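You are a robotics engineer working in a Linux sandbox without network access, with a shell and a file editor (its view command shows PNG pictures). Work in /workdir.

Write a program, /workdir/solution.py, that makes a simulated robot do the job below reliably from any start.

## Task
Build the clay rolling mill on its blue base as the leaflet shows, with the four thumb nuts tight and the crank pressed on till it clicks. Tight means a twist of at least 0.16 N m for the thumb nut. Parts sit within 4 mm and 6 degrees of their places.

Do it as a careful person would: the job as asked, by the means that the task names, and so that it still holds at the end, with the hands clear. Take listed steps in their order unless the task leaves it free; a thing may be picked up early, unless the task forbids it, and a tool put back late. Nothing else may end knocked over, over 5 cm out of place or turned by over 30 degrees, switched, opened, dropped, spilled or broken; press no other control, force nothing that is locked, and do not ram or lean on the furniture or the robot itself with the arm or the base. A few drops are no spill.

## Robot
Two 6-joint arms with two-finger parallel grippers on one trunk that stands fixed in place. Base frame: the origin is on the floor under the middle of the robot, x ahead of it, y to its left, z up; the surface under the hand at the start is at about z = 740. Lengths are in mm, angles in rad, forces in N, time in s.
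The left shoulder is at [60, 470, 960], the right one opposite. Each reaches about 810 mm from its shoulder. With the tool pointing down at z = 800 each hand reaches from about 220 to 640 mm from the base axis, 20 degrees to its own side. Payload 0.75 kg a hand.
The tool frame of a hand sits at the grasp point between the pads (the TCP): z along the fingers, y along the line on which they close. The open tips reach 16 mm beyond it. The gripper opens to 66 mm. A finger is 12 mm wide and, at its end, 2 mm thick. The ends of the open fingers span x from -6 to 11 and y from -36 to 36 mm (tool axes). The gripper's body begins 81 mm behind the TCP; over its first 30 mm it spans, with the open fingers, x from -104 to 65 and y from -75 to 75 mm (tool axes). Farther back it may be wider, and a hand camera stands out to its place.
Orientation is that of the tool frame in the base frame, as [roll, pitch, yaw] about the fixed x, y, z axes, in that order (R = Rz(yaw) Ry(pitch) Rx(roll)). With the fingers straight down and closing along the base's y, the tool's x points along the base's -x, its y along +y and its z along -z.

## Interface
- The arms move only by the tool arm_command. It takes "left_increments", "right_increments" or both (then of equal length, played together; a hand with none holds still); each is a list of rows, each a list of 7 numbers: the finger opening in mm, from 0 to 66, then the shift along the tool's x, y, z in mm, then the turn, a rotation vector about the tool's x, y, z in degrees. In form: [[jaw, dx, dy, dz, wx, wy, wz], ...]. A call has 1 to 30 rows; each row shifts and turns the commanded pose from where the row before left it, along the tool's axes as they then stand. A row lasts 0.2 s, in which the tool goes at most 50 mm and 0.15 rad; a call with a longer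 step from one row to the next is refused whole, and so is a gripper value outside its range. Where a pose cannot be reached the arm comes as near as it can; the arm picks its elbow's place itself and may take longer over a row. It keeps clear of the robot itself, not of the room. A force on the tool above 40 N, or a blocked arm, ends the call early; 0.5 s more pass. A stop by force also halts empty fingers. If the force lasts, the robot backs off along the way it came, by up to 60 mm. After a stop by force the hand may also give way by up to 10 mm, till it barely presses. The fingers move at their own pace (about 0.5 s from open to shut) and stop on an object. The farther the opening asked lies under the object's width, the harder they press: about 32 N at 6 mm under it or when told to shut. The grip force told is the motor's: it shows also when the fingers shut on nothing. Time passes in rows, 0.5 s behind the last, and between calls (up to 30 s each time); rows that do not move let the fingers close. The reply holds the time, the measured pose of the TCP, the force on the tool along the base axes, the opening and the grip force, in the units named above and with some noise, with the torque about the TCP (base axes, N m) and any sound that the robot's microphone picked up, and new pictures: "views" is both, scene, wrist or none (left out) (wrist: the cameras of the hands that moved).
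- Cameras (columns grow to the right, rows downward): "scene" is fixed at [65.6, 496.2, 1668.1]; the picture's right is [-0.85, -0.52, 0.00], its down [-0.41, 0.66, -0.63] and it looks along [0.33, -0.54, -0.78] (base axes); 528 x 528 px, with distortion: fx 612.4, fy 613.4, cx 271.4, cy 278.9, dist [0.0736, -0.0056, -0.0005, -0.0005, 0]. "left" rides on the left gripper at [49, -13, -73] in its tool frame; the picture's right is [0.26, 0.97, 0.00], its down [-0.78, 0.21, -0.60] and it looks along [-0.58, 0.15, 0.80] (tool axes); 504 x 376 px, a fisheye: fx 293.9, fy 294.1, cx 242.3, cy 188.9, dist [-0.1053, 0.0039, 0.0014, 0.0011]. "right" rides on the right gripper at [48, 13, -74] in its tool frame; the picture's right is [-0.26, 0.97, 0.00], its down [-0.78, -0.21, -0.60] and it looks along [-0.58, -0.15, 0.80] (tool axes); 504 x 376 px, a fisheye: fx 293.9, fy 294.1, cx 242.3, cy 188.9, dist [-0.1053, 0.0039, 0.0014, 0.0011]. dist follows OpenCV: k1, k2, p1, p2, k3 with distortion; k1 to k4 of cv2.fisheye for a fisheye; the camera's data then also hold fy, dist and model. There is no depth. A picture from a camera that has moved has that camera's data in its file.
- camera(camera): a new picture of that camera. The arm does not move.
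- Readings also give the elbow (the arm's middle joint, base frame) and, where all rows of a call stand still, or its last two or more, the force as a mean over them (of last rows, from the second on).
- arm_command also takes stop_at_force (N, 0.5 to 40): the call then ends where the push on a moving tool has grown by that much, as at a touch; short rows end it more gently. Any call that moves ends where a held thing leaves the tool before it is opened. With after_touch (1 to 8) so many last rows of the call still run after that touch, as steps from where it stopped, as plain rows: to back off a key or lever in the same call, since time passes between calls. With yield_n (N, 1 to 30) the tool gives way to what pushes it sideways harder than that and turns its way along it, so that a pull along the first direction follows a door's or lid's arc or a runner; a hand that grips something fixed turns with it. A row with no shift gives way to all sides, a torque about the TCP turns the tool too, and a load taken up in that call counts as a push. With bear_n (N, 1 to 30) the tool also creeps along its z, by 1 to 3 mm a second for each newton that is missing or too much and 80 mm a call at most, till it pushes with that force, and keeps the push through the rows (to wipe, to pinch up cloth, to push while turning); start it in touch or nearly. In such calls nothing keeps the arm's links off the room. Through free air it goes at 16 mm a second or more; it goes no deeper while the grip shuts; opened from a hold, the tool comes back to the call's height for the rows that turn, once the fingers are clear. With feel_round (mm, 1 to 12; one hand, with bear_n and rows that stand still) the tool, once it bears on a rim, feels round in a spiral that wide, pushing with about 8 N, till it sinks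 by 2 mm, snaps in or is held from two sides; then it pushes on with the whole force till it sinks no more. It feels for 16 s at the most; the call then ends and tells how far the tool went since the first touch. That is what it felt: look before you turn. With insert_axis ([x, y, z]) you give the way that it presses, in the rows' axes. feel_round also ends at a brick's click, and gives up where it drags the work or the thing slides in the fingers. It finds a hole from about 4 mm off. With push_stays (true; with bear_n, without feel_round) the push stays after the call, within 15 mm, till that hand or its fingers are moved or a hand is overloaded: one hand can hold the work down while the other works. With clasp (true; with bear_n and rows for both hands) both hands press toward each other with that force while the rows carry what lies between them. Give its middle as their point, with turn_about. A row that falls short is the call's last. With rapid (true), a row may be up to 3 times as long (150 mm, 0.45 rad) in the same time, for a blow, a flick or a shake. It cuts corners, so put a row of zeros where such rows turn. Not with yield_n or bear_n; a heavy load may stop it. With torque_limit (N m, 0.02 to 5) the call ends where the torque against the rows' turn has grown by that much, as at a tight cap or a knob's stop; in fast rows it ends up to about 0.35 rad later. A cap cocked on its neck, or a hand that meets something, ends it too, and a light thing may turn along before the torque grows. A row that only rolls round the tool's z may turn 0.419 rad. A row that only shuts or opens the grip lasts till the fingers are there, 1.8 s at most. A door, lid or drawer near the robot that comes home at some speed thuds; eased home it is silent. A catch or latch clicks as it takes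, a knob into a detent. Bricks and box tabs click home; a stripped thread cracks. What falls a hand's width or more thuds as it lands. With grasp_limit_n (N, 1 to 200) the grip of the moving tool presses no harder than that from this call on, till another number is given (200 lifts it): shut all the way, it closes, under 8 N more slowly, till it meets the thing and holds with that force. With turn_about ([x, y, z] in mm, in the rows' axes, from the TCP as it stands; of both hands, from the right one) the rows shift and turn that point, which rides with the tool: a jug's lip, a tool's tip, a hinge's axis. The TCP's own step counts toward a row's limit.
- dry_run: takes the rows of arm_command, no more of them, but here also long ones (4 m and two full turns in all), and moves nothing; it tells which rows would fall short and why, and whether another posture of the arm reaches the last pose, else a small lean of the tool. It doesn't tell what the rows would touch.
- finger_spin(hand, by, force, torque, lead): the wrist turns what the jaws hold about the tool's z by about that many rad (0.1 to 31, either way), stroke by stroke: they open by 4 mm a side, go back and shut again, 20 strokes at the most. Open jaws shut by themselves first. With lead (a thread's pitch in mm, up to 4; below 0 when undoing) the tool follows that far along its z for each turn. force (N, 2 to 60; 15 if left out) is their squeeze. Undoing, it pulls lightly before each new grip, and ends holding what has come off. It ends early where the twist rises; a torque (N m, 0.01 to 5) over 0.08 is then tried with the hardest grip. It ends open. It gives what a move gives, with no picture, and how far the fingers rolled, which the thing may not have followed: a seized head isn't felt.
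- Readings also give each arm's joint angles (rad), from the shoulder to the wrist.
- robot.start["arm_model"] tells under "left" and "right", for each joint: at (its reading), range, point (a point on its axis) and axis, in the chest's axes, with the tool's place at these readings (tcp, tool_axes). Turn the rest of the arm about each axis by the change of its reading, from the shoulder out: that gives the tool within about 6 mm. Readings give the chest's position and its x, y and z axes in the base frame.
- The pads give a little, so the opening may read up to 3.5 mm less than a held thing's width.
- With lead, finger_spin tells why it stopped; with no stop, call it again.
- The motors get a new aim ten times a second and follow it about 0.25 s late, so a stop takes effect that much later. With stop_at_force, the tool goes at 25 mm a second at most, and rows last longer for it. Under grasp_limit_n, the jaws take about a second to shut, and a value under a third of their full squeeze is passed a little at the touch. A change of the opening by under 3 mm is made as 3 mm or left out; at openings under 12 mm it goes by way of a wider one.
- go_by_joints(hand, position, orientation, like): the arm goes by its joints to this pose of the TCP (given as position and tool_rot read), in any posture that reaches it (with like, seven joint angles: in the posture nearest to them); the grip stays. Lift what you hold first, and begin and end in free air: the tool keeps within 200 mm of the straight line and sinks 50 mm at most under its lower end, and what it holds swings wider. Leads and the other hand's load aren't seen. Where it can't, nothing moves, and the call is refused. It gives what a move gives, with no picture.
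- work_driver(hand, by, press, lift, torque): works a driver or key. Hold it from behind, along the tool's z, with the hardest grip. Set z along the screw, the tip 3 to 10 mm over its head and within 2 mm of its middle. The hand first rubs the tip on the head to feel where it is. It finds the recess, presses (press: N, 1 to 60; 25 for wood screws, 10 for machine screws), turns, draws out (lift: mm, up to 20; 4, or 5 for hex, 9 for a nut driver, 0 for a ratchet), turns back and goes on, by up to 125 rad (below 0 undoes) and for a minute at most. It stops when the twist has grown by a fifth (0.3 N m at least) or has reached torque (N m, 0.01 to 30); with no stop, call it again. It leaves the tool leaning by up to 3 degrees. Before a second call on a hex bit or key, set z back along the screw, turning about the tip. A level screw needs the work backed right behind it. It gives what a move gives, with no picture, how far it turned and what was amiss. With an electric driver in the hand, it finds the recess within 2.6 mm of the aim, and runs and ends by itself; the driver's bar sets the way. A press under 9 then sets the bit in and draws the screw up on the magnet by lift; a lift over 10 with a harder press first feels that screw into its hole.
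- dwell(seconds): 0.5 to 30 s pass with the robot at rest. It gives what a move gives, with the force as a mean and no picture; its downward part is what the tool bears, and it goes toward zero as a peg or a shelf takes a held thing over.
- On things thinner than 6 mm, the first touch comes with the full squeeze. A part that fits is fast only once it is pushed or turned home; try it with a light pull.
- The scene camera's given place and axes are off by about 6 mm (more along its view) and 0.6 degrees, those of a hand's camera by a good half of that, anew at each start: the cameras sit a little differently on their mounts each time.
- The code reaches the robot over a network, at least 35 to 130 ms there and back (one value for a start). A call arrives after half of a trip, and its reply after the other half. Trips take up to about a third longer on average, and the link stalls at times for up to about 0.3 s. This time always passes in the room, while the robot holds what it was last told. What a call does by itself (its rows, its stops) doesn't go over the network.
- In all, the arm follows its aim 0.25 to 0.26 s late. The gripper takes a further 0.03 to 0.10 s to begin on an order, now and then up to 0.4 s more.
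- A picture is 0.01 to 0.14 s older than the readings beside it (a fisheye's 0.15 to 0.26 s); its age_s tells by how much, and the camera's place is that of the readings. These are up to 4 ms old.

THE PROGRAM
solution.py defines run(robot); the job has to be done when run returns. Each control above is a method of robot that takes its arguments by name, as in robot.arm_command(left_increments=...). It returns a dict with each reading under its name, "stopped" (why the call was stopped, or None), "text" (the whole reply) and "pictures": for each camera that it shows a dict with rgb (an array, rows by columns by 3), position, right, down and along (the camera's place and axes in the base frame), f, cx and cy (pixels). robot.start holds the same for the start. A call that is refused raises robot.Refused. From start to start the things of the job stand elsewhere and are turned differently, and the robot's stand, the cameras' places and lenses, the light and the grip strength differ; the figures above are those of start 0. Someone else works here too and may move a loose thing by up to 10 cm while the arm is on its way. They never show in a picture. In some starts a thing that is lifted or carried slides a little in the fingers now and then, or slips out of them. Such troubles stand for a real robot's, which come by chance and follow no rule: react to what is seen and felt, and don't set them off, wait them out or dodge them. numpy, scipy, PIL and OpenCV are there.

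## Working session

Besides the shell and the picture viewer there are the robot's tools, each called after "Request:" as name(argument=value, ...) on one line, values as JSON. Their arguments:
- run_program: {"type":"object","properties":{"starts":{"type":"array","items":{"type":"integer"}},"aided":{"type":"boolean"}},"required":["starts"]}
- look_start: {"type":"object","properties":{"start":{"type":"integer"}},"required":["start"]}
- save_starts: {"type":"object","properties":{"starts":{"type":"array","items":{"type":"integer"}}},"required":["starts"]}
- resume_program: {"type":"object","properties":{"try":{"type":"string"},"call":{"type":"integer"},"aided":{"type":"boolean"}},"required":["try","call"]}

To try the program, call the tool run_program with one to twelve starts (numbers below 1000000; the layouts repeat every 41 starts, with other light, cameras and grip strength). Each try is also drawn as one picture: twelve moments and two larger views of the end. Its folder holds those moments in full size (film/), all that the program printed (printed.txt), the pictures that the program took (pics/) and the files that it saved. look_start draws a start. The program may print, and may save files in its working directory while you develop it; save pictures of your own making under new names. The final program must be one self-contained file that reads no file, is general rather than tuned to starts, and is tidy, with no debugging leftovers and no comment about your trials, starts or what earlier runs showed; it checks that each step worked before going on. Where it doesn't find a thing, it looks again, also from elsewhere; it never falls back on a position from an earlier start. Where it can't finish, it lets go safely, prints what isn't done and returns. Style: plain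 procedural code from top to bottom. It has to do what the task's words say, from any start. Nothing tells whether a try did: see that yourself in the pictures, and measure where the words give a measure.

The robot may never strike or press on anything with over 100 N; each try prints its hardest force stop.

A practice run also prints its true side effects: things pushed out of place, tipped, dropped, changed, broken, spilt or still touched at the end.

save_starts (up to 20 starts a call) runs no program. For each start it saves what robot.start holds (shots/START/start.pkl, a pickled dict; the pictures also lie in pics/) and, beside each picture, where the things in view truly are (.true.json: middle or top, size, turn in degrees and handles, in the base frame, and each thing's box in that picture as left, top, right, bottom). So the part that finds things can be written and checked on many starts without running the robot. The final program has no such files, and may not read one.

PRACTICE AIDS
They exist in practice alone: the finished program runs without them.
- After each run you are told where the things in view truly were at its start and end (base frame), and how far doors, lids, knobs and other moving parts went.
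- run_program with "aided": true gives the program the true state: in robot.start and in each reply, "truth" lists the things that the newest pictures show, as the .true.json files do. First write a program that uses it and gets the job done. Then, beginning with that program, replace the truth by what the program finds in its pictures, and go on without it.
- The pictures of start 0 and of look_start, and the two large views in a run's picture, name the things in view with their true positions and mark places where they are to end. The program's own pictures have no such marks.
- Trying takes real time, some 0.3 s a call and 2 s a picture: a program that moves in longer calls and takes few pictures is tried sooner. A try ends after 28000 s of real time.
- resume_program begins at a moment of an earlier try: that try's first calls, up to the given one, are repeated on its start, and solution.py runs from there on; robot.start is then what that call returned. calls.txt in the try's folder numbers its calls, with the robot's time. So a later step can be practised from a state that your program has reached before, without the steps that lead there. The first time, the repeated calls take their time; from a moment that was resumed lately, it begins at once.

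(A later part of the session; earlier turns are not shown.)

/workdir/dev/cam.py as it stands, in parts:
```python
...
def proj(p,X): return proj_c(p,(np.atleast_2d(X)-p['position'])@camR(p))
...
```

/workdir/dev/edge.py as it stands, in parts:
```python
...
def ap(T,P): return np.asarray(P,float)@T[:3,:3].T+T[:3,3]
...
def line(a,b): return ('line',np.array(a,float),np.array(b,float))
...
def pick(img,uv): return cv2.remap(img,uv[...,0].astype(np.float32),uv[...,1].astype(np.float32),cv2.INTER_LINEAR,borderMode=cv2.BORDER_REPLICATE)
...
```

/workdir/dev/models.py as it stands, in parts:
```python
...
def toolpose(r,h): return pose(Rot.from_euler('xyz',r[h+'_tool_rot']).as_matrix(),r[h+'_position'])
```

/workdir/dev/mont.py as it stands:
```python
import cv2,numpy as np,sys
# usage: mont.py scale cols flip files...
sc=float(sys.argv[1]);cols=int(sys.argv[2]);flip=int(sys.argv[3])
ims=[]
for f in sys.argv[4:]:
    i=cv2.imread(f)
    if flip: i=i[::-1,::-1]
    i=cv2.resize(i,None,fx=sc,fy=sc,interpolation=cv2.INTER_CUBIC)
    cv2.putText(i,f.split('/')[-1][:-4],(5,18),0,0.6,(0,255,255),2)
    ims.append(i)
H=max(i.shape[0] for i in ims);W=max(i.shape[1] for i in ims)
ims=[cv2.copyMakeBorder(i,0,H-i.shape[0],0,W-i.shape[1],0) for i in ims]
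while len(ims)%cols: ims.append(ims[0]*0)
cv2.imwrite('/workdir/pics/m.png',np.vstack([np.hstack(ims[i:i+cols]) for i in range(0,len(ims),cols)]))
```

View /workdir/runs/011_start20/film.png

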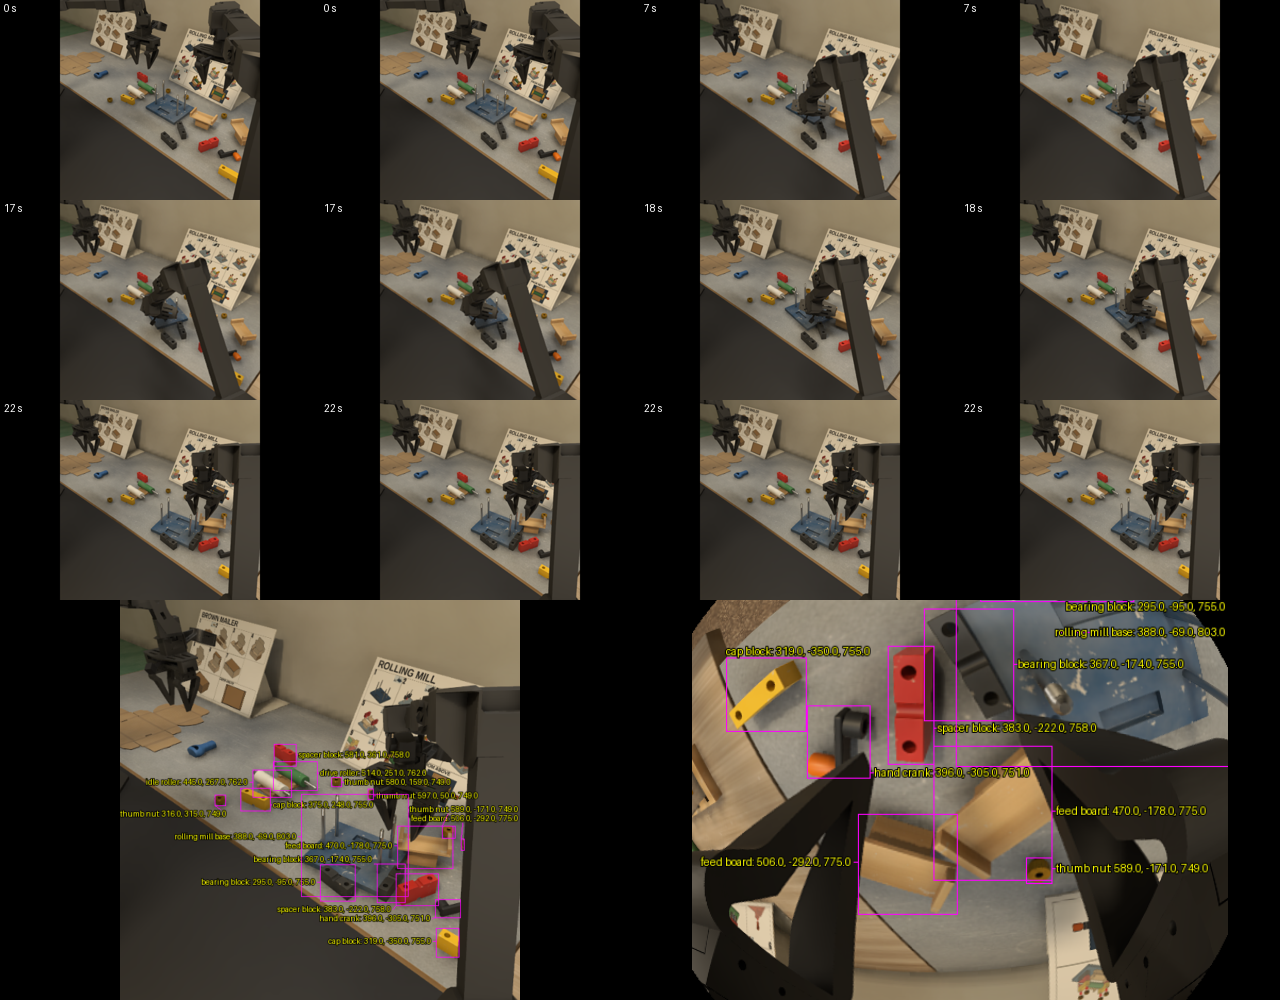

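```bash
cd /workdir
python3 - <<'E'
import pickle,numpy as np
d=pickle.load(open('shots/20/start.pkl','rb'))
print(d.keys())
for h in ('left','right'):
    for k,v in d['arm_model'][h].items(): print(h,k,v)
print(d['text'][:1500])
print({k:v for k,v in d['pictures']['left'].items() if k!='rgb'})
E
cat dev/fing.py; cat dev/fric.py; python3 dev/fric.py 2>&1 | head -40
```

```text
dict_keys(['stopped', 'text', 'clock', 'left_position', 'left_tool_rot', 'left_contact_force', 'left_torque', 'left_finger_gap', 'left_finger_force', 'left_joint angles', 'left_elbow', 'right_position', 'right_tool_rot', 'right_contact_force', 'right_torque', 'right_finger_gap', 'right_finger_force', 'right_joint angles', 'right_elbow', 'chest position', 'chest axes', 'pictures', 'arm_model'])
left at [0.93969, 0.45658, 0.0, 1.06517, 0.0, 1.63206, 0.93829]
left range [[-3.05433, 3.05433], [-1.81514, 1.22173], [0.0, 0.0], [0.03491, 3.10669], [-3.05433, 3.05433], [-1.8326, 2.19911], [-3.05433, 3.05433]]
left point [[60.0, 470.0, -48.1], [60.0, 470.0, 0.0], [60.0, 470.0, 0.0], [169.6, 320.1, 243.0], [287.4, 158.8, 252.8], [346.4, 78.1, 257.7], [345.6, 79.2, 153.0]]
left axis [[0.0, 0.0, -1.0], [0.8074, 0.59, 0.0], [0.0, 0.0, 0.0], [0.8074, 0.59, 0.0], [-0.5893, 0.8064, -0.049], [0.8074, 0.59, 0.0], [0.0072, -0.0099, 0.9999]]
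left slides [False, False, False, False, False, False, False]
left tcp [345.0, 80.1, 58.0]
left tool_axes [[-1.0, 0.0005, 0.0064], [0.0006, 1.0, 0.0099], [-0.0064, 0.0099, -0.9999]]
right at [0.69639, 0.08098, 0.0, 1.52681, 0.00122, 1.54409, 0.69464]
right range [[-3.05433, 3.05433], [-1.81514, 1.22173], [0.0, 0.0], [0.03491, 3.10669], [-3.05433, 3.05433], [-1.8326, 2.19911], [-3.05433, 3.05433]]
right point [[60.0, -470.0, -48.0], [60.0, -470.0, 0.0], [60.0, -470.0, 0.0], [124.2, -416.3, 294.2], [277.5, -288.1, 286.8], [354.1, -224.0, 283.1], [353.2, -224.6, 178.3]]
right axis [[0.0, 0.0, 1.0], [-0.6415, 0.7671, 0.0], [0.0, 0.0, 0.0], [-0.6415, 0.7671, 0.0], [0.7666, 0.641, -0.0371], [-0.6414, 0.7672, 0.0012], [-0.0088, -0.0058, -0.9999]]
right slides [False, False, False, False, False, False, False]
right tcp [352.5, -225.2, 83.3]
right tool_axes [[-1.0, -0.0009, 0.008], [-0.001, 1.0, -0.0058], [-0.008, -0.0058, -1.0]]
clock: 0.0
left_position: [345.2, 80.1, 1018.0]
left_tool_rot: [3.131, -0.007, 3.141]
left_contact_force: [-0.3, 0.6, -0.6]
left_torque: [-0.06, -0.01, 0.04]
left_finger_gap: 65.9
left_finger_force: 0.1
left_joint angles: [0.939, 0.457, 0.0, 1.065, 0.0, 1.632, 0.939]
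left_elbow: [169.1, 320.0, 1202.7]
right_position: [352.6, -225.2, 1043.2]
right_tool_rot: [-3.136, -0.008, -3.14]
right_contact_force: [1.0, -0.9, 0.5]
right_torque: [0.05, -0.01, 0.01]
right_finger_gap: 65.9
right_finger_force: 0.1
right_joint angles: [0.696, 0.08, 0.0, 1.527, 0.002, 1.545, 0.695]
right_elbow: [124.1, -416.1, 1254.0]
chest position: [0.0, -0.0, 959.9]
chest axes: [[1.0, 0.0004, 0.0], [-0.0004, 1.0, 0.0], [0.0, 0.0, 1.0]]
{'position': array([ 297.5,   66.5, 1091.9]), 'right': array([-0.2549,  0.9669,  0.0112]), 'down': array([0.7802, 0.1989, 0.5931]), 'along': array([ 0.5712,  0.1598, -0.8051]), 'f': 293.9, 'cx': 242.3, 'cy': 188.9, 'fy': 294.1, 'dist': array([-0.1053,  0.0039,  0.0014,  0.0011]), 'model': 'fisheye', 'age_s': 0.218}
from models import *
import pickle
from scipy.optimize import least_squares
from scipy.sparse import lil_matrix
# groups: one camera of one start; several openings
G=[]
for s in range(40):
    d=pickle.load(open(f'/workdir/shots/{s}/start.pkl','rb'))
    for h in ('left','right'):
        p=prep(d['pictures'][h]);G.append(dict(h=h,s=s,M=inv(toolpose(d,h))@campose(p),pics=[(p,d[h+'_finger_gap'])]))
for s in (4,8,17):
    L=pickle.load(open(f'/workdir/runs/007_start{s}/log.pkl','rb'))
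    for h,i0 in(('left',30),('right',74)):
        g=[g for g in G if g['h']==h and g['s']==s][0]
        for i in range(i0,i0+12,2): g['pics'].append((prep(L[i]['pictures'][h]),L[i-1][h+'_finger_gap']))
def lines(f):
    return [np.linspace([f[0],f[1],8],[f[2],f[3],-46],24),np.linspace([7.5,f[10],f[4]],[3,f[10],f[5]],6),np.linspace([f[6],f[7],10],[f[8],f[9],-20],20)]
def pts(f,gap):
    P=[];Tn=[]
    for sg in(-1,1):
        for l in lines(f):
            q=(l+[0,gap/2,0])*[1,sg,1];P.append(q);Tn.append(np.tile((q[-1]-q[0])/np.linalg.norm(q[-1]-q[0]),(len(q),1)))
    return np.vstack(P),np.vstack(Tn)
f=np.array([-2,1.5,-24,5,15,15,9,4,16,16,0.]);E=np.zeros((len(G),6))
for it,reach in enumerate([16,14,14,10,8,6,4,3,2,2,2]):
    obs=[]
    for k,g in enumerate(G):
        T=inv(g['M']@ex(E[k]))
        for p,gap in g['pics']:
            P,Tn=pts(f,gap);uv=proj_c(p,ap(T,P));t=proj_c(p,ap(T,P+.2*Tn))-uv;t/=np.linalg.norm(t,axis=1)[:,None];n=t[:,::-1]*[1,-1]
            off,w=find_edges(p,uv,n,reach);w=w*isfree(p,uv)
            if gap<45: w[6+24:50]*=(np.arange(20)<13);w[24:30]=0
            if g['h']=='right' and gap<45: w=np.r_[find_edges(p,uv,n,reach)[1][:50],w[50:74],np.zeros(6),w[80:]*(np.arange(20)<13)]
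            obs.append((k,p,gap,uv+off[:,None]*n,n,w))
    def res(f,E,k0=None):
        return np.concatenate([w*((proj_c(p,ap(inv(G[k]['M']@ex(E[k])),pts(f,gap)[0]))-q)*n).sum(1) for k,p,gap,q,n,w in obs if k0 is None or k==k0])
    for sub in range(2):
        r=res(f,E);W=1/(1+(r/(reach/4))**2);J=np.zeros((len(r),11+6*len(G)));own=np.concatenate([np.full(100,o[0]) for o in obs])
        for j in range(11): J[:,j]=(res(f+np.eye(11)[j]*1e-3,E)-r)/1e-3
        for j in range(6): J[np.arange(len(r)),11+6*own+j]=(res(f,E+np.eye(6)[j]*1e-5)-r)/1e-5
        pr=np.r_[np.full(10,1/100.),1/4.,np.tile([1/4,1/4,1/9,*[1/.004**2]*3],len(G))]
        A=J.T@(W[:,None]*J)+np.diag(pr);x0=np.r_[np.zeros(10),f[10],E.ravel()]
        dx=-np.linalg.solve(A,J.T@(W*r)+pr*x0);f+=dx[:11];E+=dx[11:].reshape(-1,6)
    print(reach,f.round(2),np.median(np.abs(r[r!=0])).round(3))
for h in('left','right'):
    e=E[[g['h']==h for g in G]]*[1,1,1,57.3,57.3,57.3];print(h,e.mean(0).round(2),e.std(0).round(2))
    m=np.array([lg(inv(G[0 if h=='left' else 1]['M'])@g['M']) for g in G if g['h']==h])*[1,1,1,57.3,57.3,57.3];print('  given sd',m.std(0).round(2),'total sd',(m+e).std(0).round(2))
pickle.dump((f,{(g['s'],g['h']):g['M']@ex(e) for g,e in zip(G,E)}),open('/workdir/dev/fing.pkl','wb'))
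ims=[]
for k,j in((8,0),(9,0),(34,4),(35,5)):
    p,gap=G[k]['pics'][j];im=draw(p,[],1.5)
    for q in proj_c(p,ap(inv(G[k]['M']@ex(E[k])),pts(f,gap)[0])): cv2.circle(im,tuple(np.round(((q+.5)*1.5-.5)*4).astype(int)),4,(255,0,255),-1,cv2.LINE_AA,2)
    ims.append(im[120:])
cv2.imwrite('/workdir/pics/m.png',np.vstack([np.hstack(ims[:2]),np.hstack(ims[2:])]))
from kin2 import *
import re,matplotlib
Traceback (most recent call last):
  File "/workdir/dev/fric.py", line 1, in <module>
    from kin2 import *
  File "/workdir/dev/kin2.py", line 4, in <module>
    K=pickle.load(open('kin.pkl','rb'))
                  ~~~~^^^^^^^^^^^^^^^^
FileNotFoundError: [Errno 2] No such file or directory: 'kin.pkl'
```

```bash
cd /workdir; python3 - <<'E'
import pickle,numpy as np
np.set_printoptions(suppress=True,linewidth=170,precision=2)
o=pickle.load(open('runs/008_start4/fr.pkl','rb'))
q0=o[0][0]
for qc,q,t in o[:29]: print(np.degrees(qc-q0),np.degrees(q-q0),t)
E
```

```text
[0. 0. 0. 0. 0. 0.] [ 0.38 -0.56 -0.98  0.14  0.77  0.33] 5.4
[ 0.3  0.5 -0.5  0.5  0.5  0.5] [ 0.38  0.13 -0.98  0.54  1.17  0.45] 6.4
[ 0.6  1.  -1.   1.   1.   1. ] [ 0.67  0.24 -0.98  0.71  1.17  1.14] 7.4
[ 0.9  1.5 -1.5  1.5  1.5  1.5] [ 0.78  1.05 -1.39  1.23  1.57  1.65] 8.4
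[ 1.2  2.  -2.   2.   2.   2. ] [ 1.18  1.73 -2.3   1.8   2.49  1.82] 9.4
[ 1.5  2.5 -2.5  2.5  2.5  2.5] [ 1.18  1.9  -2.3   2.6   2.49  2.22] 10.4
[ 1.8  3.  -3.   3.   3.   3. ] [ 1.47  2.31 -2.7   2.6   2.89  2.45] 11.4
[ 1.5  2.5 -2.5  2.5  2.5  2.5] [ 1.47  2.42 -2.87  2.6   2.89  2.45] 12.4
[ 1.2  2.  -2.   2.   2.   2. ] [ 1.24  2.42 -2.59  2.32  2.09  1.82] 13.4
[ 0.9  1.5 -1.5  1.5  1.5  1.5] [ 1.07  2.42 -2.02  1.63  1.57  1.82] 14.4
[ 0.6  1.  -1.   1.   1.   1. ] [ 0.84  2.42 -1.79  1.06  1.46  1.37] 15.4
[ 0.3  0.5 -0.5  0.5  0.5  0.5] [ 0.44  2.31 -1.27  0.83  0.88  0.45] 16.4
[0. 0. 0. 0. 0. 0.] [ 0.27  1.9  -0.81  0.02  0.48  0.33] 17.4
[-0.3 -0.5  0.5 -0.5 -0.5 -0.5] [-0.31  1.1  -0.01 -0.15 -0.21 -0.64] 18.4
[-0.6 -1.   1.  -1.  -1.  -1. ] [-0.54  0.7   0.51 -0.78 -0.72 -1.04] 19.4
[-0.9 -1.5  1.5 -1.5 -1.5 -1.5] [-0.71  0.24  0.79 -1.46 -0.95 -1.27] 20.4
[-1.2 -2.   2.  -2.  -2.  -2. ] [-1.05 -0.56  1.88 -1.75 -2.1  -1.84] 21.4
[-1.5 -2.5  2.5 -2.5 -2.5 -2.5] [-1.22 -1.07  2.4  -2.38 -2.61 -2.24] 22.4
[-1.2 -2.   2.  -2.  -2.  -2. ] [-1.22 -1.07  2.4  -2.15 -2.1  -1.96] 23.4
[-0.9 -1.5  1.5 -1.5 -1.5 -1.5] [-0.82 -1.07  2.11 -1.75 -1.64 -1.27] 24.4
[-0.6 -1.   1.  -1.  -1.  -1. ] [-0.71 -1.19  1.48 -0.95 -1.24 -1.27] 25.4
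[-0.3 -0.5  0.5 -0.5 -0.5 -0.5] [-0.25 -1.07  0.79 -0.78 -0.44 -0.35] 26.4
[0. 0. 0. 0. 0. 0.] [-0.13 -0.79  0.51  0.02 -0.21 -0.35] 27.4
[ 0.3  0.5 -0.5  0.5  0.5  0.5] [ 0.15 -0.1  -0.41  0.54  0.77  0.33] 28.4
[ 0.6  1.  -1.   1.   1.   1. ] [ 0.55  0.24 -0.53  0.94  0.77  1.02] 29.4
[ 0.6  1.  -1.   1.   1.   1. ] [ 0.55  0.24 -0.53  1.06  0.77  1.02] 30.4
[ 0.6  1.  -1.   1.   1.   1. ] [ 0.55  0.3  -0.58  1.06  0.77  1.02] 31.5
[ 0.6  1.  -1.   1.   1.   1. ] [ 0.55  0.3  -0.58  1.06  0.77  1.02] 32.5
[ 0.6  1.  -1.   1.   1.   1. ] [ 0.55  0.3  -0.7   1.06  0.77  1.02] 33.5
```

```bash
mkdir -p /workdir/dev/src; cd /workdir/dev; cat > src/a_geom.py <<'E'
"""Builds the clay rolling mill from its kit, in the order of the leaflet."""
from itertools import product
from types import SimpleNamespace as Record

import cv2
import numpy as np

TABLE = 740.0
DEG = np.pi / 180
X, Y, Z = np.eye(3)
DOWN = np.diag([-1.0, 1.0, -1.0])


class Trouble(Exception):
    """A step did not work."""


# ---------------------------------------------------------------- geometry

def norm(v):
    return float(np.linalg.norm(v))


def unit(v):
    return np.asarray(v, float) / (norm(v) + 1e-12)


def turn(v):
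    return cv2.Rodrigues(np.array(v, float))[0]


def turn_vector(R):
    return cv2.Rodrigues(np.array(R, float))[0].ravel()


def frame(R=np.eye(3), p=(0, 0, 0)):
    T = np.eye(4)
    T[:3, :3], T[:3, 3] = R, p
    return T


def shift(p):
    return frame(p=p)


def spin(v, about=(0, 0, 0)):
    R = turn(v)
    return frame(R, about - R @ about)


def inverse(T):
    return frame(T[:3, :3].T, -T[:3, :3].T @ T[:3, 3])


def apply(T, P):
    return np.asarray(P, float) @ T[:3, :3].T + T[:3, 3]


def from_step(v):
    return frame(turn(v[3:]), v[:3])


def to_step(T):
    """Shift and turn vector of a frame; exact also for very small turns."""
    R = T[:3, :3]
    w = np.array([R[2, 1] - R[1, 2], R[0, 2] - R[2, 0], R[1, 0] - R[0, 1]]) / 2
    return np.r_[T[:3, 3], w if np.trace(R) > 2.9999 else turn_vector(R)]


def apart(A, B):
    """Distance in mm and angle in degrees between two frames."""
    step = to_step(inverse(A) @ B)
    return norm(step[:3]), norm(step[3:]) / DEG


def between(A, B, share):
    return A @ from_step(share * to_step(inverse(A) @ B))


def heading(T):
    return np.arctan2(T[1, 0], T[0, 0])


def pointing(p, yaw=0.0, lean=0.0, roll=0.0):
    """Tool frame at p whose fingers lean from straight down toward the bearing yaw."""
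    return frame(turn(Z * yaw * DEG) @ turn(-Y * lean * DEG) @ DOWN @ turn(Z * roll * DEG), p)

E
cat > src/b_kin.py <<'E'

# ---------------------------------------------------------------- arm kinematics

JOINT_LOW = np.array([-2.6, -1.5, 0.3, -2.9, 0.25, -2.98])
JOINT_HIGH = np.array([2.6, 1.36, 2.8, 2.9, 2.15, 2.98])
# Spread of the arm's own errors: joint zeros, sag under weight, stand, tool, link lengths.
ARM_SPREAD = np.r_[[3 * DEG] * 6, [DEG, DEG, 2 * DEG, 2 * DEG], [5] * 3, [0.7 * DEG] * 2,
                   [2.5] * 3, [0.7 * DEG] * 2, [2] * 2]


def make_arm(start, name):
    model = start["arm_model"][name]
    shoulder, elbow, wrist = (np.array(model["point"][j]) for j in (1, 3, 5))
    arm = Record(name=name, side=1 if name == "left" else -1, jaw=66.0, held=None,
                 shoulder=shoulder + start["chest position"], errors=np.zeros(len(ARM_SPREAD)),
                 links=np.array([norm(elbow - shoulder), norm(wrist - elbow), norm(model["tcp"] - wrist)]))
    take_readings(arm, start)
    arm.command = arm.read
    return arm


def take_readings(arm, reply):
    roll, pitch, yaw = reply[arm.name + "_tool_rot"]
    arm.read = frame(turn(Z * yaw) @ turn(Y * pitch) @ turn(X * roll), reply[arm.name + "_position"])
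    arm.joints = joints_of(arm, arm.read)
    arm.gap = reply[arm.name + "_finger_gap"]


def reach(arm, T):
    """Distance from the shoulder to the wrist."""
    return norm(T[:3, 3] - arm.links[2] * T[:3, 2] - arm.shoulder)


def joints_of(arm, T):
    upper, lower, hand = arm.links
    w = T[:3, 3] - hand * T[:3, 2] - arm.shoulder
    bend = np.arccos(np.clip((w @ w - upper ** 2 - lower ** 2) / (2 * upper * lower), -1, 1))
    tilt = np.arctan2(np.hypot(w[0], w[1]), w[2]) - np.arctan2(lower * np.sin(bend), upper + lower * np.cos(bend))
    waist = np.arctan2(w[1], w[0])
    R = (turn(Z * waist) @ turn(Y * (tilt + bend))).T @ T[:3, :3]
    return np.array([waist, tilt, bend, np.arctan2(R[1, 2], R[0, 2]), np.arccos(np.clip(R[2, 2], -1, 1)),
                     np.arctan2(R[2, 1], -R[2, 0])])


def chain(q, links):
    """Joint axes, points on them, and the tool frame, all from the shoulder."""
    R, p, axes, points = np.eye(3), np.zeros(3), [], []
    for axis, angle, length in zip((Z, Y, Y, Z, Y, Z), q, (0, links[0], links[1], 0, 0, links[2])):
        axes.append(R @ axis)
        points.append(p)
        R = R @ turn(axis * angle)
        p = p + R[:, 2] * length
    return np.array(axes), np.array(points), frame(R, p)


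def pose_of(arm, q):
    """The tool's pose as the motors reckon it."""
    return shift(arm.shoulder) @ chain(q, arm.links)[2]


def true_pose(arm, q=None, errors=None):
    """The tool's pose with the errors that the pictures have shown so far."""
    q = arm.joints if q is None else q
    e = arm.errors if errors is None else errors
    axes, points, T = chain(q, arm.links)
    masses = np.array([points[2] / 2, (points[2] + points[4]) / 2, T[:3, 3] - 110 * T[:3, 2]])
    angles = q + e[:6]
    for k, (j, first) in enumerate(((1, 0), (2, 1), (3, 2), (4, 2))):
        lever = np.array([0.008, 0.007, 0.009])[first:] @ (masses[first:] - points[j])
        angles[j] += e[6 + k] * (lever[0] * axes[j, 1] - lever[1] * axes[j, 0])
    T = chain(angles, arm.links + np.r_[e[20:22], 0])[2]
    return frame(turn([e[13], e[14], 0]), arm.shoulder + e[10:13]) @ T @ from_step(np.r_[e[15:20], 0])


def joints_for(arm, T):
    """The joint readings at which the tool truly stands at T."""
    goal = T
    for _ in range(5):
        q = joints_of(arm, goal)
        goal = pose_of(arm, q) @ inverse(true_pose(arm, q)) @ T
    return joints_of(arm, goal)

E
cat > e7.py <<'E'
def send(robot,arm,qs,**kw):
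    rows=[]
    for q in qs:
        T=pose_of(arm,q);s=to_step(inverse(arm.command)@T);rows.append([arm.jaw,*map(float,s[:3]),*map(float,s[3:]/DEG)]);arm.command=T
    r=robot.arm_command(**{arm.name+'_increments':rows},**kw);take_readings(arm,r);return r
def goq(robot,arm,q,**kw):
    q0=joints_of(arm,arm.command);n=int(np.abs(q-q0).max()/.07)+1
    return send(robot,arm,[q0+(q-q0)*(i+1)/n for i in range(n)]+[q],**kw)
def run(robot):
    import sys,pickle,time;sys.stdout=open('out.txt','w')
    L,R=(make_arm(robot.start,h) for h in('left','right'))
    print(L.links,L.joints,apart(pose_of(L,L.joints),L.read))
    r=goq(robot,R,joints_of(R,pointing([300,-380,1000])));print(r['text'])
    print(robot.dry_run(left_increments=[[66,0,0,0,0,0,0]])['text'])
    q0=joints_of(L,pointing([380,70,930]));goq(robot,L,q0);out=[];t=time.time()
    for a in np.r_[np.arange(0,3,.1),np.arange(3,-2,-.1),np.arange(-2,2,.1)]:
        q=q0+a*DEG*np.array([.6,1,-1,1,1,1]);r=send(robot,L,[q]);out.append((q,L.joints,r['clock'],r['left_joint angles']))
    print(time.time()-t)
    for a in np.r_[[2]*6,[0]*6,[2]*6,[0]*6]:
        q=q0+a*DEG*np.array([.6,1,-1,1,1,1]);r=send(robot,L,[q]);out.append((q,L.joints,r['clock'],r['left_joint angles']))
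    pickle.dump(out,open('fr.pkl','wb'))
    # pictures of the left gripper
    goq(robot,L,joints_of(L,pointing([400,50,950])));pics=[]
    for yawL in (0,-90,90):
      goq(robot,L,joints_of(L,pointing([400,50,950],yawL)))
      for T in (pointing([400,-130,940],90,55),pointing([400,-100,880],90,85)):
        r=goq(robot,R,joints_of(R,T));r=goq(robot,R,joints_of(R,T),views='wrist');pics.append(r);print(r['stopped'],R.read[:3,3])
      goq(robot,R,joints_of(R,pointing([400,-200,940],90,55)))
    pickle.dump(pics,open('pics.pkl','wb'))
    sys.stdout.flush()
E
cat src/a_geom.py src/b_kin.py e7.py > ../solution.py
```

```text
(no output)
```

Request:
run_program(starts=[20])

```text
start 20: the program crashed; ended at 123 s after 150 calls; force stops 0; side effects: none; picture: runs/012_start20/film.png
truly, at the start (base frame, mm): bearing block middle [380.0, -94.0, 755.0], turned -37.0 degrees; bearing block middle [298.0, -93.0, 755.0], turned 169.0 degrees; spacer block middle [581.0, 361.0, 758.0], turned -6.0 degrees; spacer block middle [383.0, -222.0, 758.0], turned -112.0 degrees; cap block middle [375.0, 248.0, 755.0], turned 8.0 degrees; cap block middle [319.0, -350.0, 755.0], turned 3.0 degrees; idle roller middle [445.0, 267.0, 762.0], turned 176.0 degrees; drive roller middle [514.0, 251.0, 762.0], turned 175.0 degrees; feed board middle [472.0, -134.0, 775.0], turned 98.0 degrees; feed board middle [506.0, -292.0, 775.0], turned -127.0 degrees; thumb nut middle [597.0, 50.0, 749.0], turned 159.0 degrees; thumb nut middle [316.0, 315.0, 749.0], turned -76.0 degrees; thumb nut middle [589.0, -171.0, 749.0], turned 52.0 degrees; thumb nut middle [580.0, 159.0, 749.0], turned -44.0 degrees; hand crank middle [396.0, -305.0, 751.0], turned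 -29.0 degrees; rolling mill base middle [470.0, 50.0, 803.0], turned -90.0 degrees
truly, at the end (base frame, mm): bearing block middle [380.0, -94.0, 755.0], turned -37.0 degrees; bearing block middle [298.0, -93.0, 755.0], turned 169.0 degrees; spacer block middle [581.0, 361.0, 758.0], turned -6.0 degrees; spacer block middle [383.0, -222.0, 758.0], turned -112.0 degrees; cap block middle [375.0, 248.0, 755.0], turned 8.0 degrees; cap block middle [319.0, -350.0, 755.0], turned 3.0 degrees; idle roller middle [445.0, 267.0, 762.0], turned 176.0 degrees; drive roller middle [514.0, 251.0, 762.0], turned 175.0 degrees; feed board middle [472.0, -134.0, 775.0], turned 98.0 degrees; feed board middle [506.0, -292.0, 775.0], turned -127.0 degrees; thumb nut middle [597.0, 50.0, 749.0], turned 159.0 degrees; thumb nut middle [316.0, 315.0, 749.0], turned -76.0 degrees; thumb nut middle [589.0, -171.0, 749.0], turned 52.0 degrees; thumb nut middle [580.0, 159.0, 749.0], turned -44.0 degrees; hand crank middle [396.0, -305.0, 751.0], turned -29.0 degrees; rolling mill base middle [470.0, 50.0, 803.0], turned -90.0 degrees
Traceback (most recent call last):
  File "solution.py", line 196, in run
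    r=goq(robot,R,joints_of(R,T));r=goq(robot,R,joints_of(R,T),views='wrist');pics.append(r);print(r['stopped'],R.read[:3,3])
  File "solution.py", line 177, in goq
    return send(robot,arm,[q0+(q-q0)*(i+1)/n for i in range(n)]+[q],**kw)
  File "solution.py", line 174, in send
    r=robot.arm_command(**{arm.name+'_increments':rows},**kw);take_readings(arm,r);return r
Refused: the rows must be a list of 1 to 30 entries
```

```bash
cd /workdir; cat runs/012_start20/out.txt; cat > dev/plot.py <<'E'
import numpy as np,cv2
def plot(series,w=420,h=330,title='',lim=None):
    im=np.full((h,w,3),255,np.uint8);P=np.vstack([np.c_[s[0],s[1]] for s in series]);lo=P.min(0);hi=P.max(0)+1e-9
    f=lambda p:(int(35+(p[0]-lo[0])/(hi[0]-lo[0])*(w-45)),int(h-20-(p[1]-lo[1])/(hi[1]-lo[1])*(h-40)))
    for s,c in zip(series,[(200,0,0),(0,0,220),(0,150,0),(150,0,150),(0,140,200),(90,90,90)]*3):
        pts=[f(p) for p in np.c_[s[0],s[1]]]
        for a,b in zip(pts,pts[1:]):
            if len(s)<3: cv2.line(im,a,b,c,1)
        for a in pts: cv2.circle(im,a,2,c,-1)
    cv2.putText(im,f'{title} x {lo[0]:.2f}..{hi[0]:.2f} y {lo[1]:.2f}..{hi[1]:.2f}',(5,12),0,.4,(0,0,0));return im
def grid(ims,cols,name='/workdir/pics/m.png'):
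    ims=list(ims)+[ims[0]*0]*(-len(ims)%cols);cv2.imwrite(name,np.vstack([np.hstack(ims[i:i+cols]) for i in range(0,len(ims),cols)]))
E
cd dev; python3 - <<'E'
from plot import *
import pickle
np.set_printoptions(suppress=True,linewidth=170,precision=2)
o=pickle.load(open('../runs/012_start20/fr.pkl','rb'));q0=o[0][0]
C=np.degrees([x[0]-q0 for x in o]);Q=np.degrees([x[1]-q0 for x in o])
grid([plot([(C[:120,j],Q[:120,j])],title=str(j)) for j in range(6)],3)
for c,q,x in zip(C[120:],Q[120:],o[120:]): print(c[1],q,x[2])
E
```

```text
[305.82866118 300.06387653 199.71492183] [-9.39512084e-01  6.53428721e-01  8.67458806e-01  6.09657588e-04
  1.63338708e+00 -9.38848079e-01] (2.7408903977723625e-13, 1.5259176312963755e-14)
clock: 2.6
left_position: [345.3, 80.2, 1017.8]
left_tool_rot: [3.131, -0.005, 3.141]
left_contact_force: [2.9, -4.3, 2.7]
left_torque: [0.12, 0.18, -0.03]
left_finger_gap: 65.9
left_finger_force: 0.1
left_joint angles: [0.941, 0.456, 0.0, 1.066, -0.002, 1.632, 0.939]
left_elbow: [170.0, 320.1, 1203.0]
right_position: [301.9, -378.5, 999.4]
right_tool_rot: [3.14, -0.007, 3.136]
right_contact_force: [11.8, 5.1, 4.9]
right_torque: [-0.21, 0.35, -0.02]
right_finger_gap: 65.9
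right_finger_force: 0.0
right_joint angles: [0.358, -0.304, 0.0, 2.093, 0.003, 1.358, 0.361]
right_elbow: [29.0, -482.2, 1264.1]
right joints allow a turn about the tool's z of: [2.618, -3.316]
chest position: [0.0, -0.0, 959.9]
chest axes: [[1.0, 0.0, 0.0], [0.0, 1.0, 0.0], [0.0, 0.0, 1.0]]
every row is in reach
31.702148914337158
2.0000000000000027 [ 1.04  1.18 -1.65  1.68  1.81  1.59] 102.2
2.0000000000000027 [ 1.01  1.15 -1.61  1.68  1.79  1.55] 103.0
2.0000000000000027 [ 1.02  1.17 -1.62  1.68  1.79  1.56] 103.8
2.0000000000000027 [ 1.02  1.18 -1.61  1.68  1.77  1.56] 104.6
2.0000000000000027 [ 1.03  1.19 -1.62  1.68  1.76  1.57] 105.4
2.0000000000000027 [ 1.04  1.21 -1.63  1.68  1.76  1.58] 106.2
0.0 [ 0.22  1.33 -1.01 -0.04  0.64  0.03] 107.0
0.0 [ 0.21  1.25 -0.86 -0.11  0.47  0.03] 107.8
0.0 [ 0.19  1.22 -0.81 -0.11  0.45  0.01] 108.6
0.0 [ 0.22  1.15 -0.68 -0.2   0.47  0.05] 109.4
0.0 [ 0.22  1.12 -0.62 -0.2   0.44  0.05] 110.2
0.0 [ 0.22  1.12 -0.62 -0.2   0.44  0.05] 111.0
2.0000000000000027 [ 1.05  1.28 -1.63  1.49  1.54  1.73] 111.8
2.0000000000000027 [ 1.04  1.37 -1.76  1.61  1.63  1.71] 112.5
2.0000000000000027 [ 1.05  1.38 -1.8   1.61  1.66  1.72] 113.3
2.0000000000000027 [ 1.06  1.46 -1.94  1.61  1.72  1.73] 114.2
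2.0000000000000027 [ 1.07  1.48 -1.96  1.61  1.73  1.74] 115.0
2.0000000000000027 [ 1.08  1.49 -1.99  1.61  1.74  1.75] 115.8
0.0 [-0.02  1.37 -0.48  0.18  0.25 -0.13] 116.7
0.0 [ 0.01  1.41 -0.35 -0.11  0.09 -0.05] 117.5
0.0 [ 0.01  1.37 -0.3  -0.11  0.09 -0.06] 118.3
0.0 [ 0.01  1.37 -0.3  -0.11  0.09 -0.06] 119.1
0.0 [ 0.01  1.33 -0.26 -0.11  0.08 -0.06] 119.9
0.0 [ 0.01  1.33 -0.27 -0.11  0.09 -0.06] 120.7
```

View /workdir/pics/m.png

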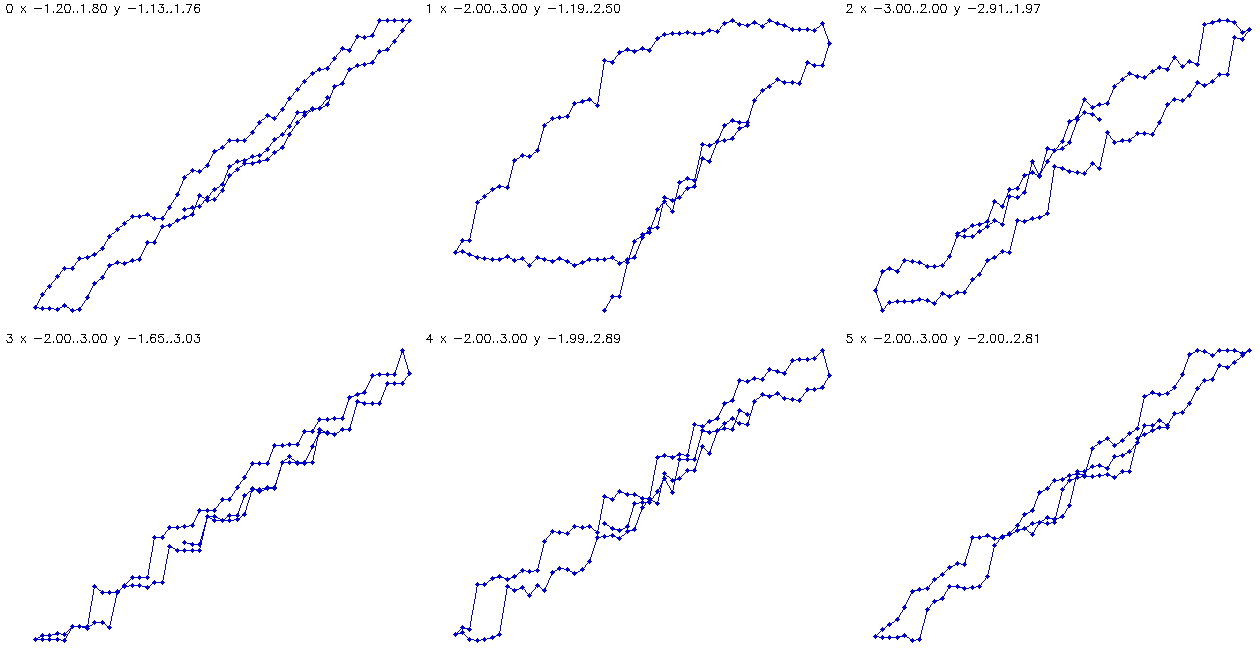

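```bash
cd /workdir/dev; cat > e7.py <<'E'
PLAY=np.array([.15,1.1,.4,.22,.25,.22])*DEG
DROOP=np.array([0,-.5,0,0,0,0])*DEG
def send(robot,arm,qs,**kw):
    rows=[]
    for q in qs:
        T=pose_of(arm,q);s=to_step(inverse(arm.command)@T);rows.append([arm.jaw,*map(float,s[:3]),*map(float,s[3:]/DEG)]);arm.command=T
    while rows:
        r=robot.arm_command(**{arm.name+'_increments':rows[:30]},**kw);rows=rows[30:]
    take_readings(arm,r);return r
def goq(robot,arm,q,**kw):
    q0=joints_of(arm,arm.command);arm.way=np.sign(q-arm.joints);q=q+DROOP+PLAY*arm.way;n=int(np.abs(q-q0).max()/.06)+1
    return send(robot,arm,[q0+(q-q0)*(i+1)/n for i in range(n)]+[q],**kw)
def settle(robot,arm,T,mode,n=8):
    goal=joints_of(arm,T);log=[]
    for i in range(n):
        log.append(np.r_[arm.read[:3,3]-T[:3,3],to_step(inverse(T)@arm.read)[3:]/DEG])
        e=goal-arm.joints;q=joints_of(arm,arm.command)
        if mode>=2:
            ax,pt,P=chain(arm.joints,arm.links);J=np.array([np.r_[np.cross(a,P[:3,3]-c),a] for a,c in zip(ax,pt)]).T
            W=np.array([1/.4,1/.4,1/1.,*[1/(.5*DEG)]*3]);err=np.r_[T[:3,3]-arm.read[:3,3],turn_vector(T[:3,:3]@arm.read[:3,:3].T)]
            A=J*W[:,None];e=np.linalg.solve(A.T@A+np.diag(1/(np.array([2,.2,.4,.15,.15,.5])*DEG)**2),A.T@(W*err))
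        act=np.abs(e)>np.array([.03,.12,.07,.12,.12,.15])*DEG
        rev=act&(np.sign(e)!=arm.way)
        k=[1.6,1.,1.6,1.,.5][mode]
        q=q+act*e*.9+rev*np.sign(e)*PLAY*np.array([k,1.6,k,k,k,k]);arm.way=np.where(act,np.sign(e),arm.way)
        send(robot,arm,[q])
    return np.array(log)
def run(robot):
    import sys,pickle,time;sys.stdout=open('out.txt','w')
    L,R=(make_arm(robot.start,h) for h in('left','right'))
    r=goq(robot,R,joints_of(R,pointing([300,-380,1000])));rng=np.random.default_rng(0);out=[]
    for k in range(50):
        T=pointing([350+rng.uniform(-40,40),90+rng.uniform(-40,40),930+rng.uniform(-20,20)],rng.uniform(-10,10),rng.uniform(-3,3))
        goq(robot,L,joints_of(L,T));out.append((k%5,settle(robot,L,T,k%5)))
    pickle.dump(out,open('fr.pkl','wb'))
    pics=[]
    for yawL in (0,-90,90):
      goq(robot,L,joints_of(L,pointing([400,50,950],yawL)))
      for T in (pointing([400,-130,960],80,40),pointing([380,-110,900],70,55)):
        r=goq(robot,R,joints_of(R,T));r=goq(robot,R,joints_of(R,T),views='wrist');pics.append(r);print(r['stopped'],R.read[:3,3])
      goq(robot,R,joints_of(R,pointing([400,-200,960],80,40)))
    pickle.dump(pics,open('pics.pkl','wb'))
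    sys.stdout.flush()
E
cat src/a_geom.py src/b_kin.py e7.py > ../solution.py
```

```text
(no output)
```

Request:
run_program(starts=[20])

```text
start 20: the program ran to its end; ended at 475 s after 470 calls; force stops 0; side effects: none; picture: runs/013_start20/film.png
truly, at the start (base frame, mm): bearing block middle [380.0, -94.0, 755.0], turned -37.0 degrees; bearing block middle [298.0, -93.0, 755.0], turned 169.0 degrees; spacer block middle [581.0, 361.0, 758.0], turned -6.0 degrees; spacer block middle [383.0, -222.0, 758.0], turned -112.0 degrees; cap block middle [375.0, 248.0, 755.0], turned 8.0 degrees; cap block middle [319.0, -350.0, 755.0], turned 3.0 degrees; idle roller middle [445.0, 267.0, 762.0], turned 176.0 degrees; drive roller middle [514.0, 251.0, 762.0], turned 175.0 degrees; feed board middle [472.0, -134.0, 775.0], turned 98.0 degrees; feed board middle [506.0, -292.0, 775.0], turned -127.0 degrees; thumb nut middle [597.0, 50.0, 749.0], turned 159.0 degrees; thumb nut middle [316.0, 315.0, 749.0], turned -76.0 degrees; thumb nut middle [589.0, -171.0, 749.0], turned 52.0 degrees; thumb nut middle [580.0, 159.0, 749.0], turned -44.0 degrees; hand crank middle [396.0, -305.0, 751.0], turned -29.0 degrees; rolling mill base middle [470.0, 50.0, 803.0], turned -90.0 degrees
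truly, at the end (base frame, mm): bearing block middle [380.0, -94.0, 755.0], turned -37.0 degrees; bearing block middle [298.0, -93.0, 755.0], turned 169.0 degrees; spacer block middle [581.0, 361.0, 758.0], turned -6.0 degrees; spacer block middle [383.0, -222.0, 758.0], turned -112.0 degrees; cap block middle [375.0, 248.0, 755.0], turned 8.0 degrees; cap block middle [319.0, -350.0, 755.0], turned 3.0 degrees; idle roller middle [445.0, 267.0, 762.0], turned 176.0 degrees; drive roller middle [514.0, 251.0, 762.0], turned 175.0 degrees; feed board middle [472.0, -134.0, 775.0], turned 98.0 degrees; feed board middle [506.0, -292.0, 775.0], turned -127.0 degrees; thumb nut middle [597.0, 50.0, 749.0], turned 159.0 degrees; thumb nut middle [316.0, 315.0, 749.0], turned -76.0 degrees; thumb nut middle [589.0, -171.0, 749.0], turned 52.0 degrees; thumb nut middle [580.0, 159.0, 749.0], turned -44.0 degrees; hand crank middle [396.0, -305.0, 751.0], turned -29.0 degrees; rolling mill base middle [470.0, 50.0, 803.0], turned -90.0 degrees
```

```bash
cd /workdir; cat runs/013_start20/out.txt; python3 - <<'E'
import pickle,numpy as np
np.set_printoptions(suppress=True,linewidth=170,precision=2)
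o=pickle.load(open('runs/013_start20/fr.pkl','rb'))
for m in range(5):
    E=np.array([l for k,l in o if k==m]);xy=np.hypot(E[...,0],E[...,1])
    print(m,'xy',np.sqrt((xy**2).mean(0)),'z',np.sqrt((E[...,2]**2).mean(0)),'ang',np.linalg.norm(E[...,3:],axis=2).mean().round(2),'best',np.sort(xy.min(1))[[4,8,9]])
E
python3 dev/mont.py 0.85 3 0 runs/013_start20/pics/*_right.png; ls runs/013_start20/pics
```

```text
None [ 399.4 -131.3  959.3]
None [ 380.4 -110.3  900.5]
None [ 398.5 -131.9  959.6]
None [ 380.4 -110.3  900.5]
None [ 398.9 -131.1  962.1]
None [ 381.6 -110.1  903. ]
0 xy [1.07 0.99 0.92 1.34 1.22 1.27 1.04 1.27] z [1.46 1.39 1.26 1.68 1.75 1.47 1.1  1.19] ang 0.33 best [0.23 0.67 0.76]
1 xy [1.32 1.11 1.01 1.29 1.29 0.84 0.77 0.86] z [1.08 0.62 0.9  1.07 1.04 1.28 0.9  0.67] ang 0.27 best [0.34 0.74 0.76]
2 xy [1.27 1.04 0.73 0.71 0.81 0.46 0.63 0.59] z [0.75 0.8  0.6  0.85 1.13 0.71 0.85 0.71] ang 0.38 best [0.32 0.58 0.7 ]
3 xy [1.13 0.73 0.61 0.51 0.32 0.36 0.43 0.47] z [0.9  0.76 0.88 0.97 0.92 0.87 0.96 1.01] ang 0.4 best [0.15 0.32 0.35]
4 xy [0.93 0.65 0.71 0.58 0.76 0.67 0.65 0.61] z [1.09 0.99 1.07 1.1  1.03 0.93 0.8  0.76] ang 0.34 best [0.32 0.49 0.9 ]
000_left.json
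000_left.png
000_right.json
000_right.png
000_scene.json
000_scene.png
498_right.json
498_right.png
501_right.json
501_right.png
505_right.json
505_right.png
507_right.json
507_right.png
513_right.json
513_right.png
515_right.json
515_right.png
```

View /workdir/pics/m.png

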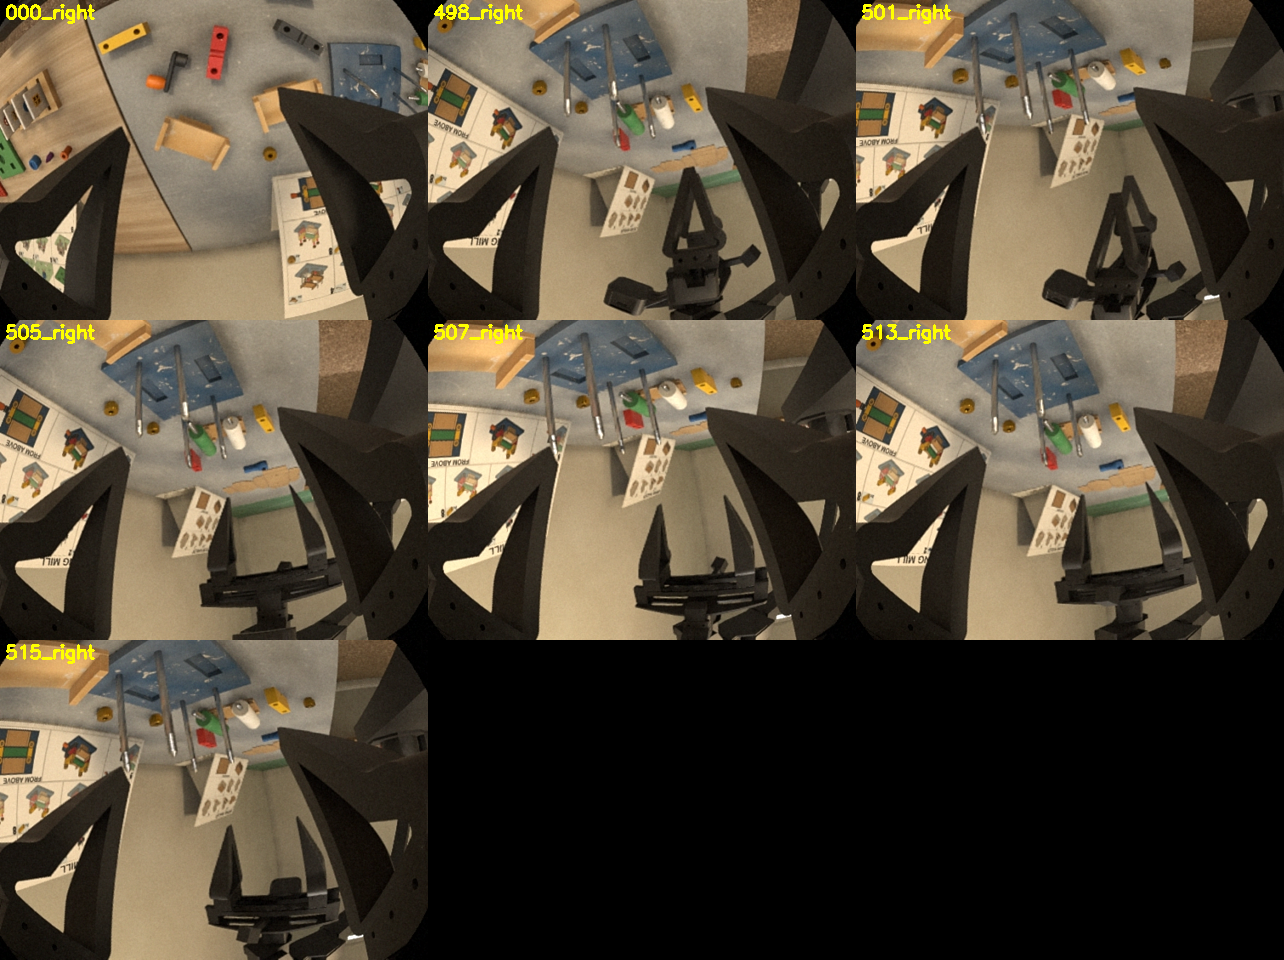

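```bash
cd /workdir/dev
cat > grip.py <<'E'
from models import *
import pickle
from scipy.optimize import least_squares
P=pickle.load(open('/workdir/runs/013_start20/pics.pkl','rb'));ims=[]
for k,(ax,c) in zip((0,3,5),((1,0),(0,0),(0,0))):
    r=P[k];p=r['pictures']['right'];T=toolpose(r,'left')
    # orthographic-like rectification on the tool's mid plane
    a,z=np.meshgrid(np.arange(-140,140,.65),np.arange(-190,40,.65))
    Q=np.zeros(a.shape+(3,));Q[...,1-ax]=a;Q[...,2]=z
    uv=proj(p,ap(T,Q.reshape(-1,3))).reshape(a.shape+(2,))
    im=(255*(pick(p['rgb'],uv)[...,::-1]/255.)**.5).astype(np.uint8).copy()
    for v in range(-140,140,20):
        cv2.line(im,(int((v+140)/.65),0),(int((v+140)/.65),400),(0,0,255) if v==0 else (0,160,0),1)
    for v in range(-180,40,20):
        cv2.line(im,(0,int((v+190)/.65)),(500,int((v+190)/.65)),(0,0,255) if v==0 else (0,160,0),1)
    ims.append(im)
cv2.imwrite('/workdir/pics/m.png',np.hstack(ims))
E
python3 grip.py
```

```text
(no output)
```

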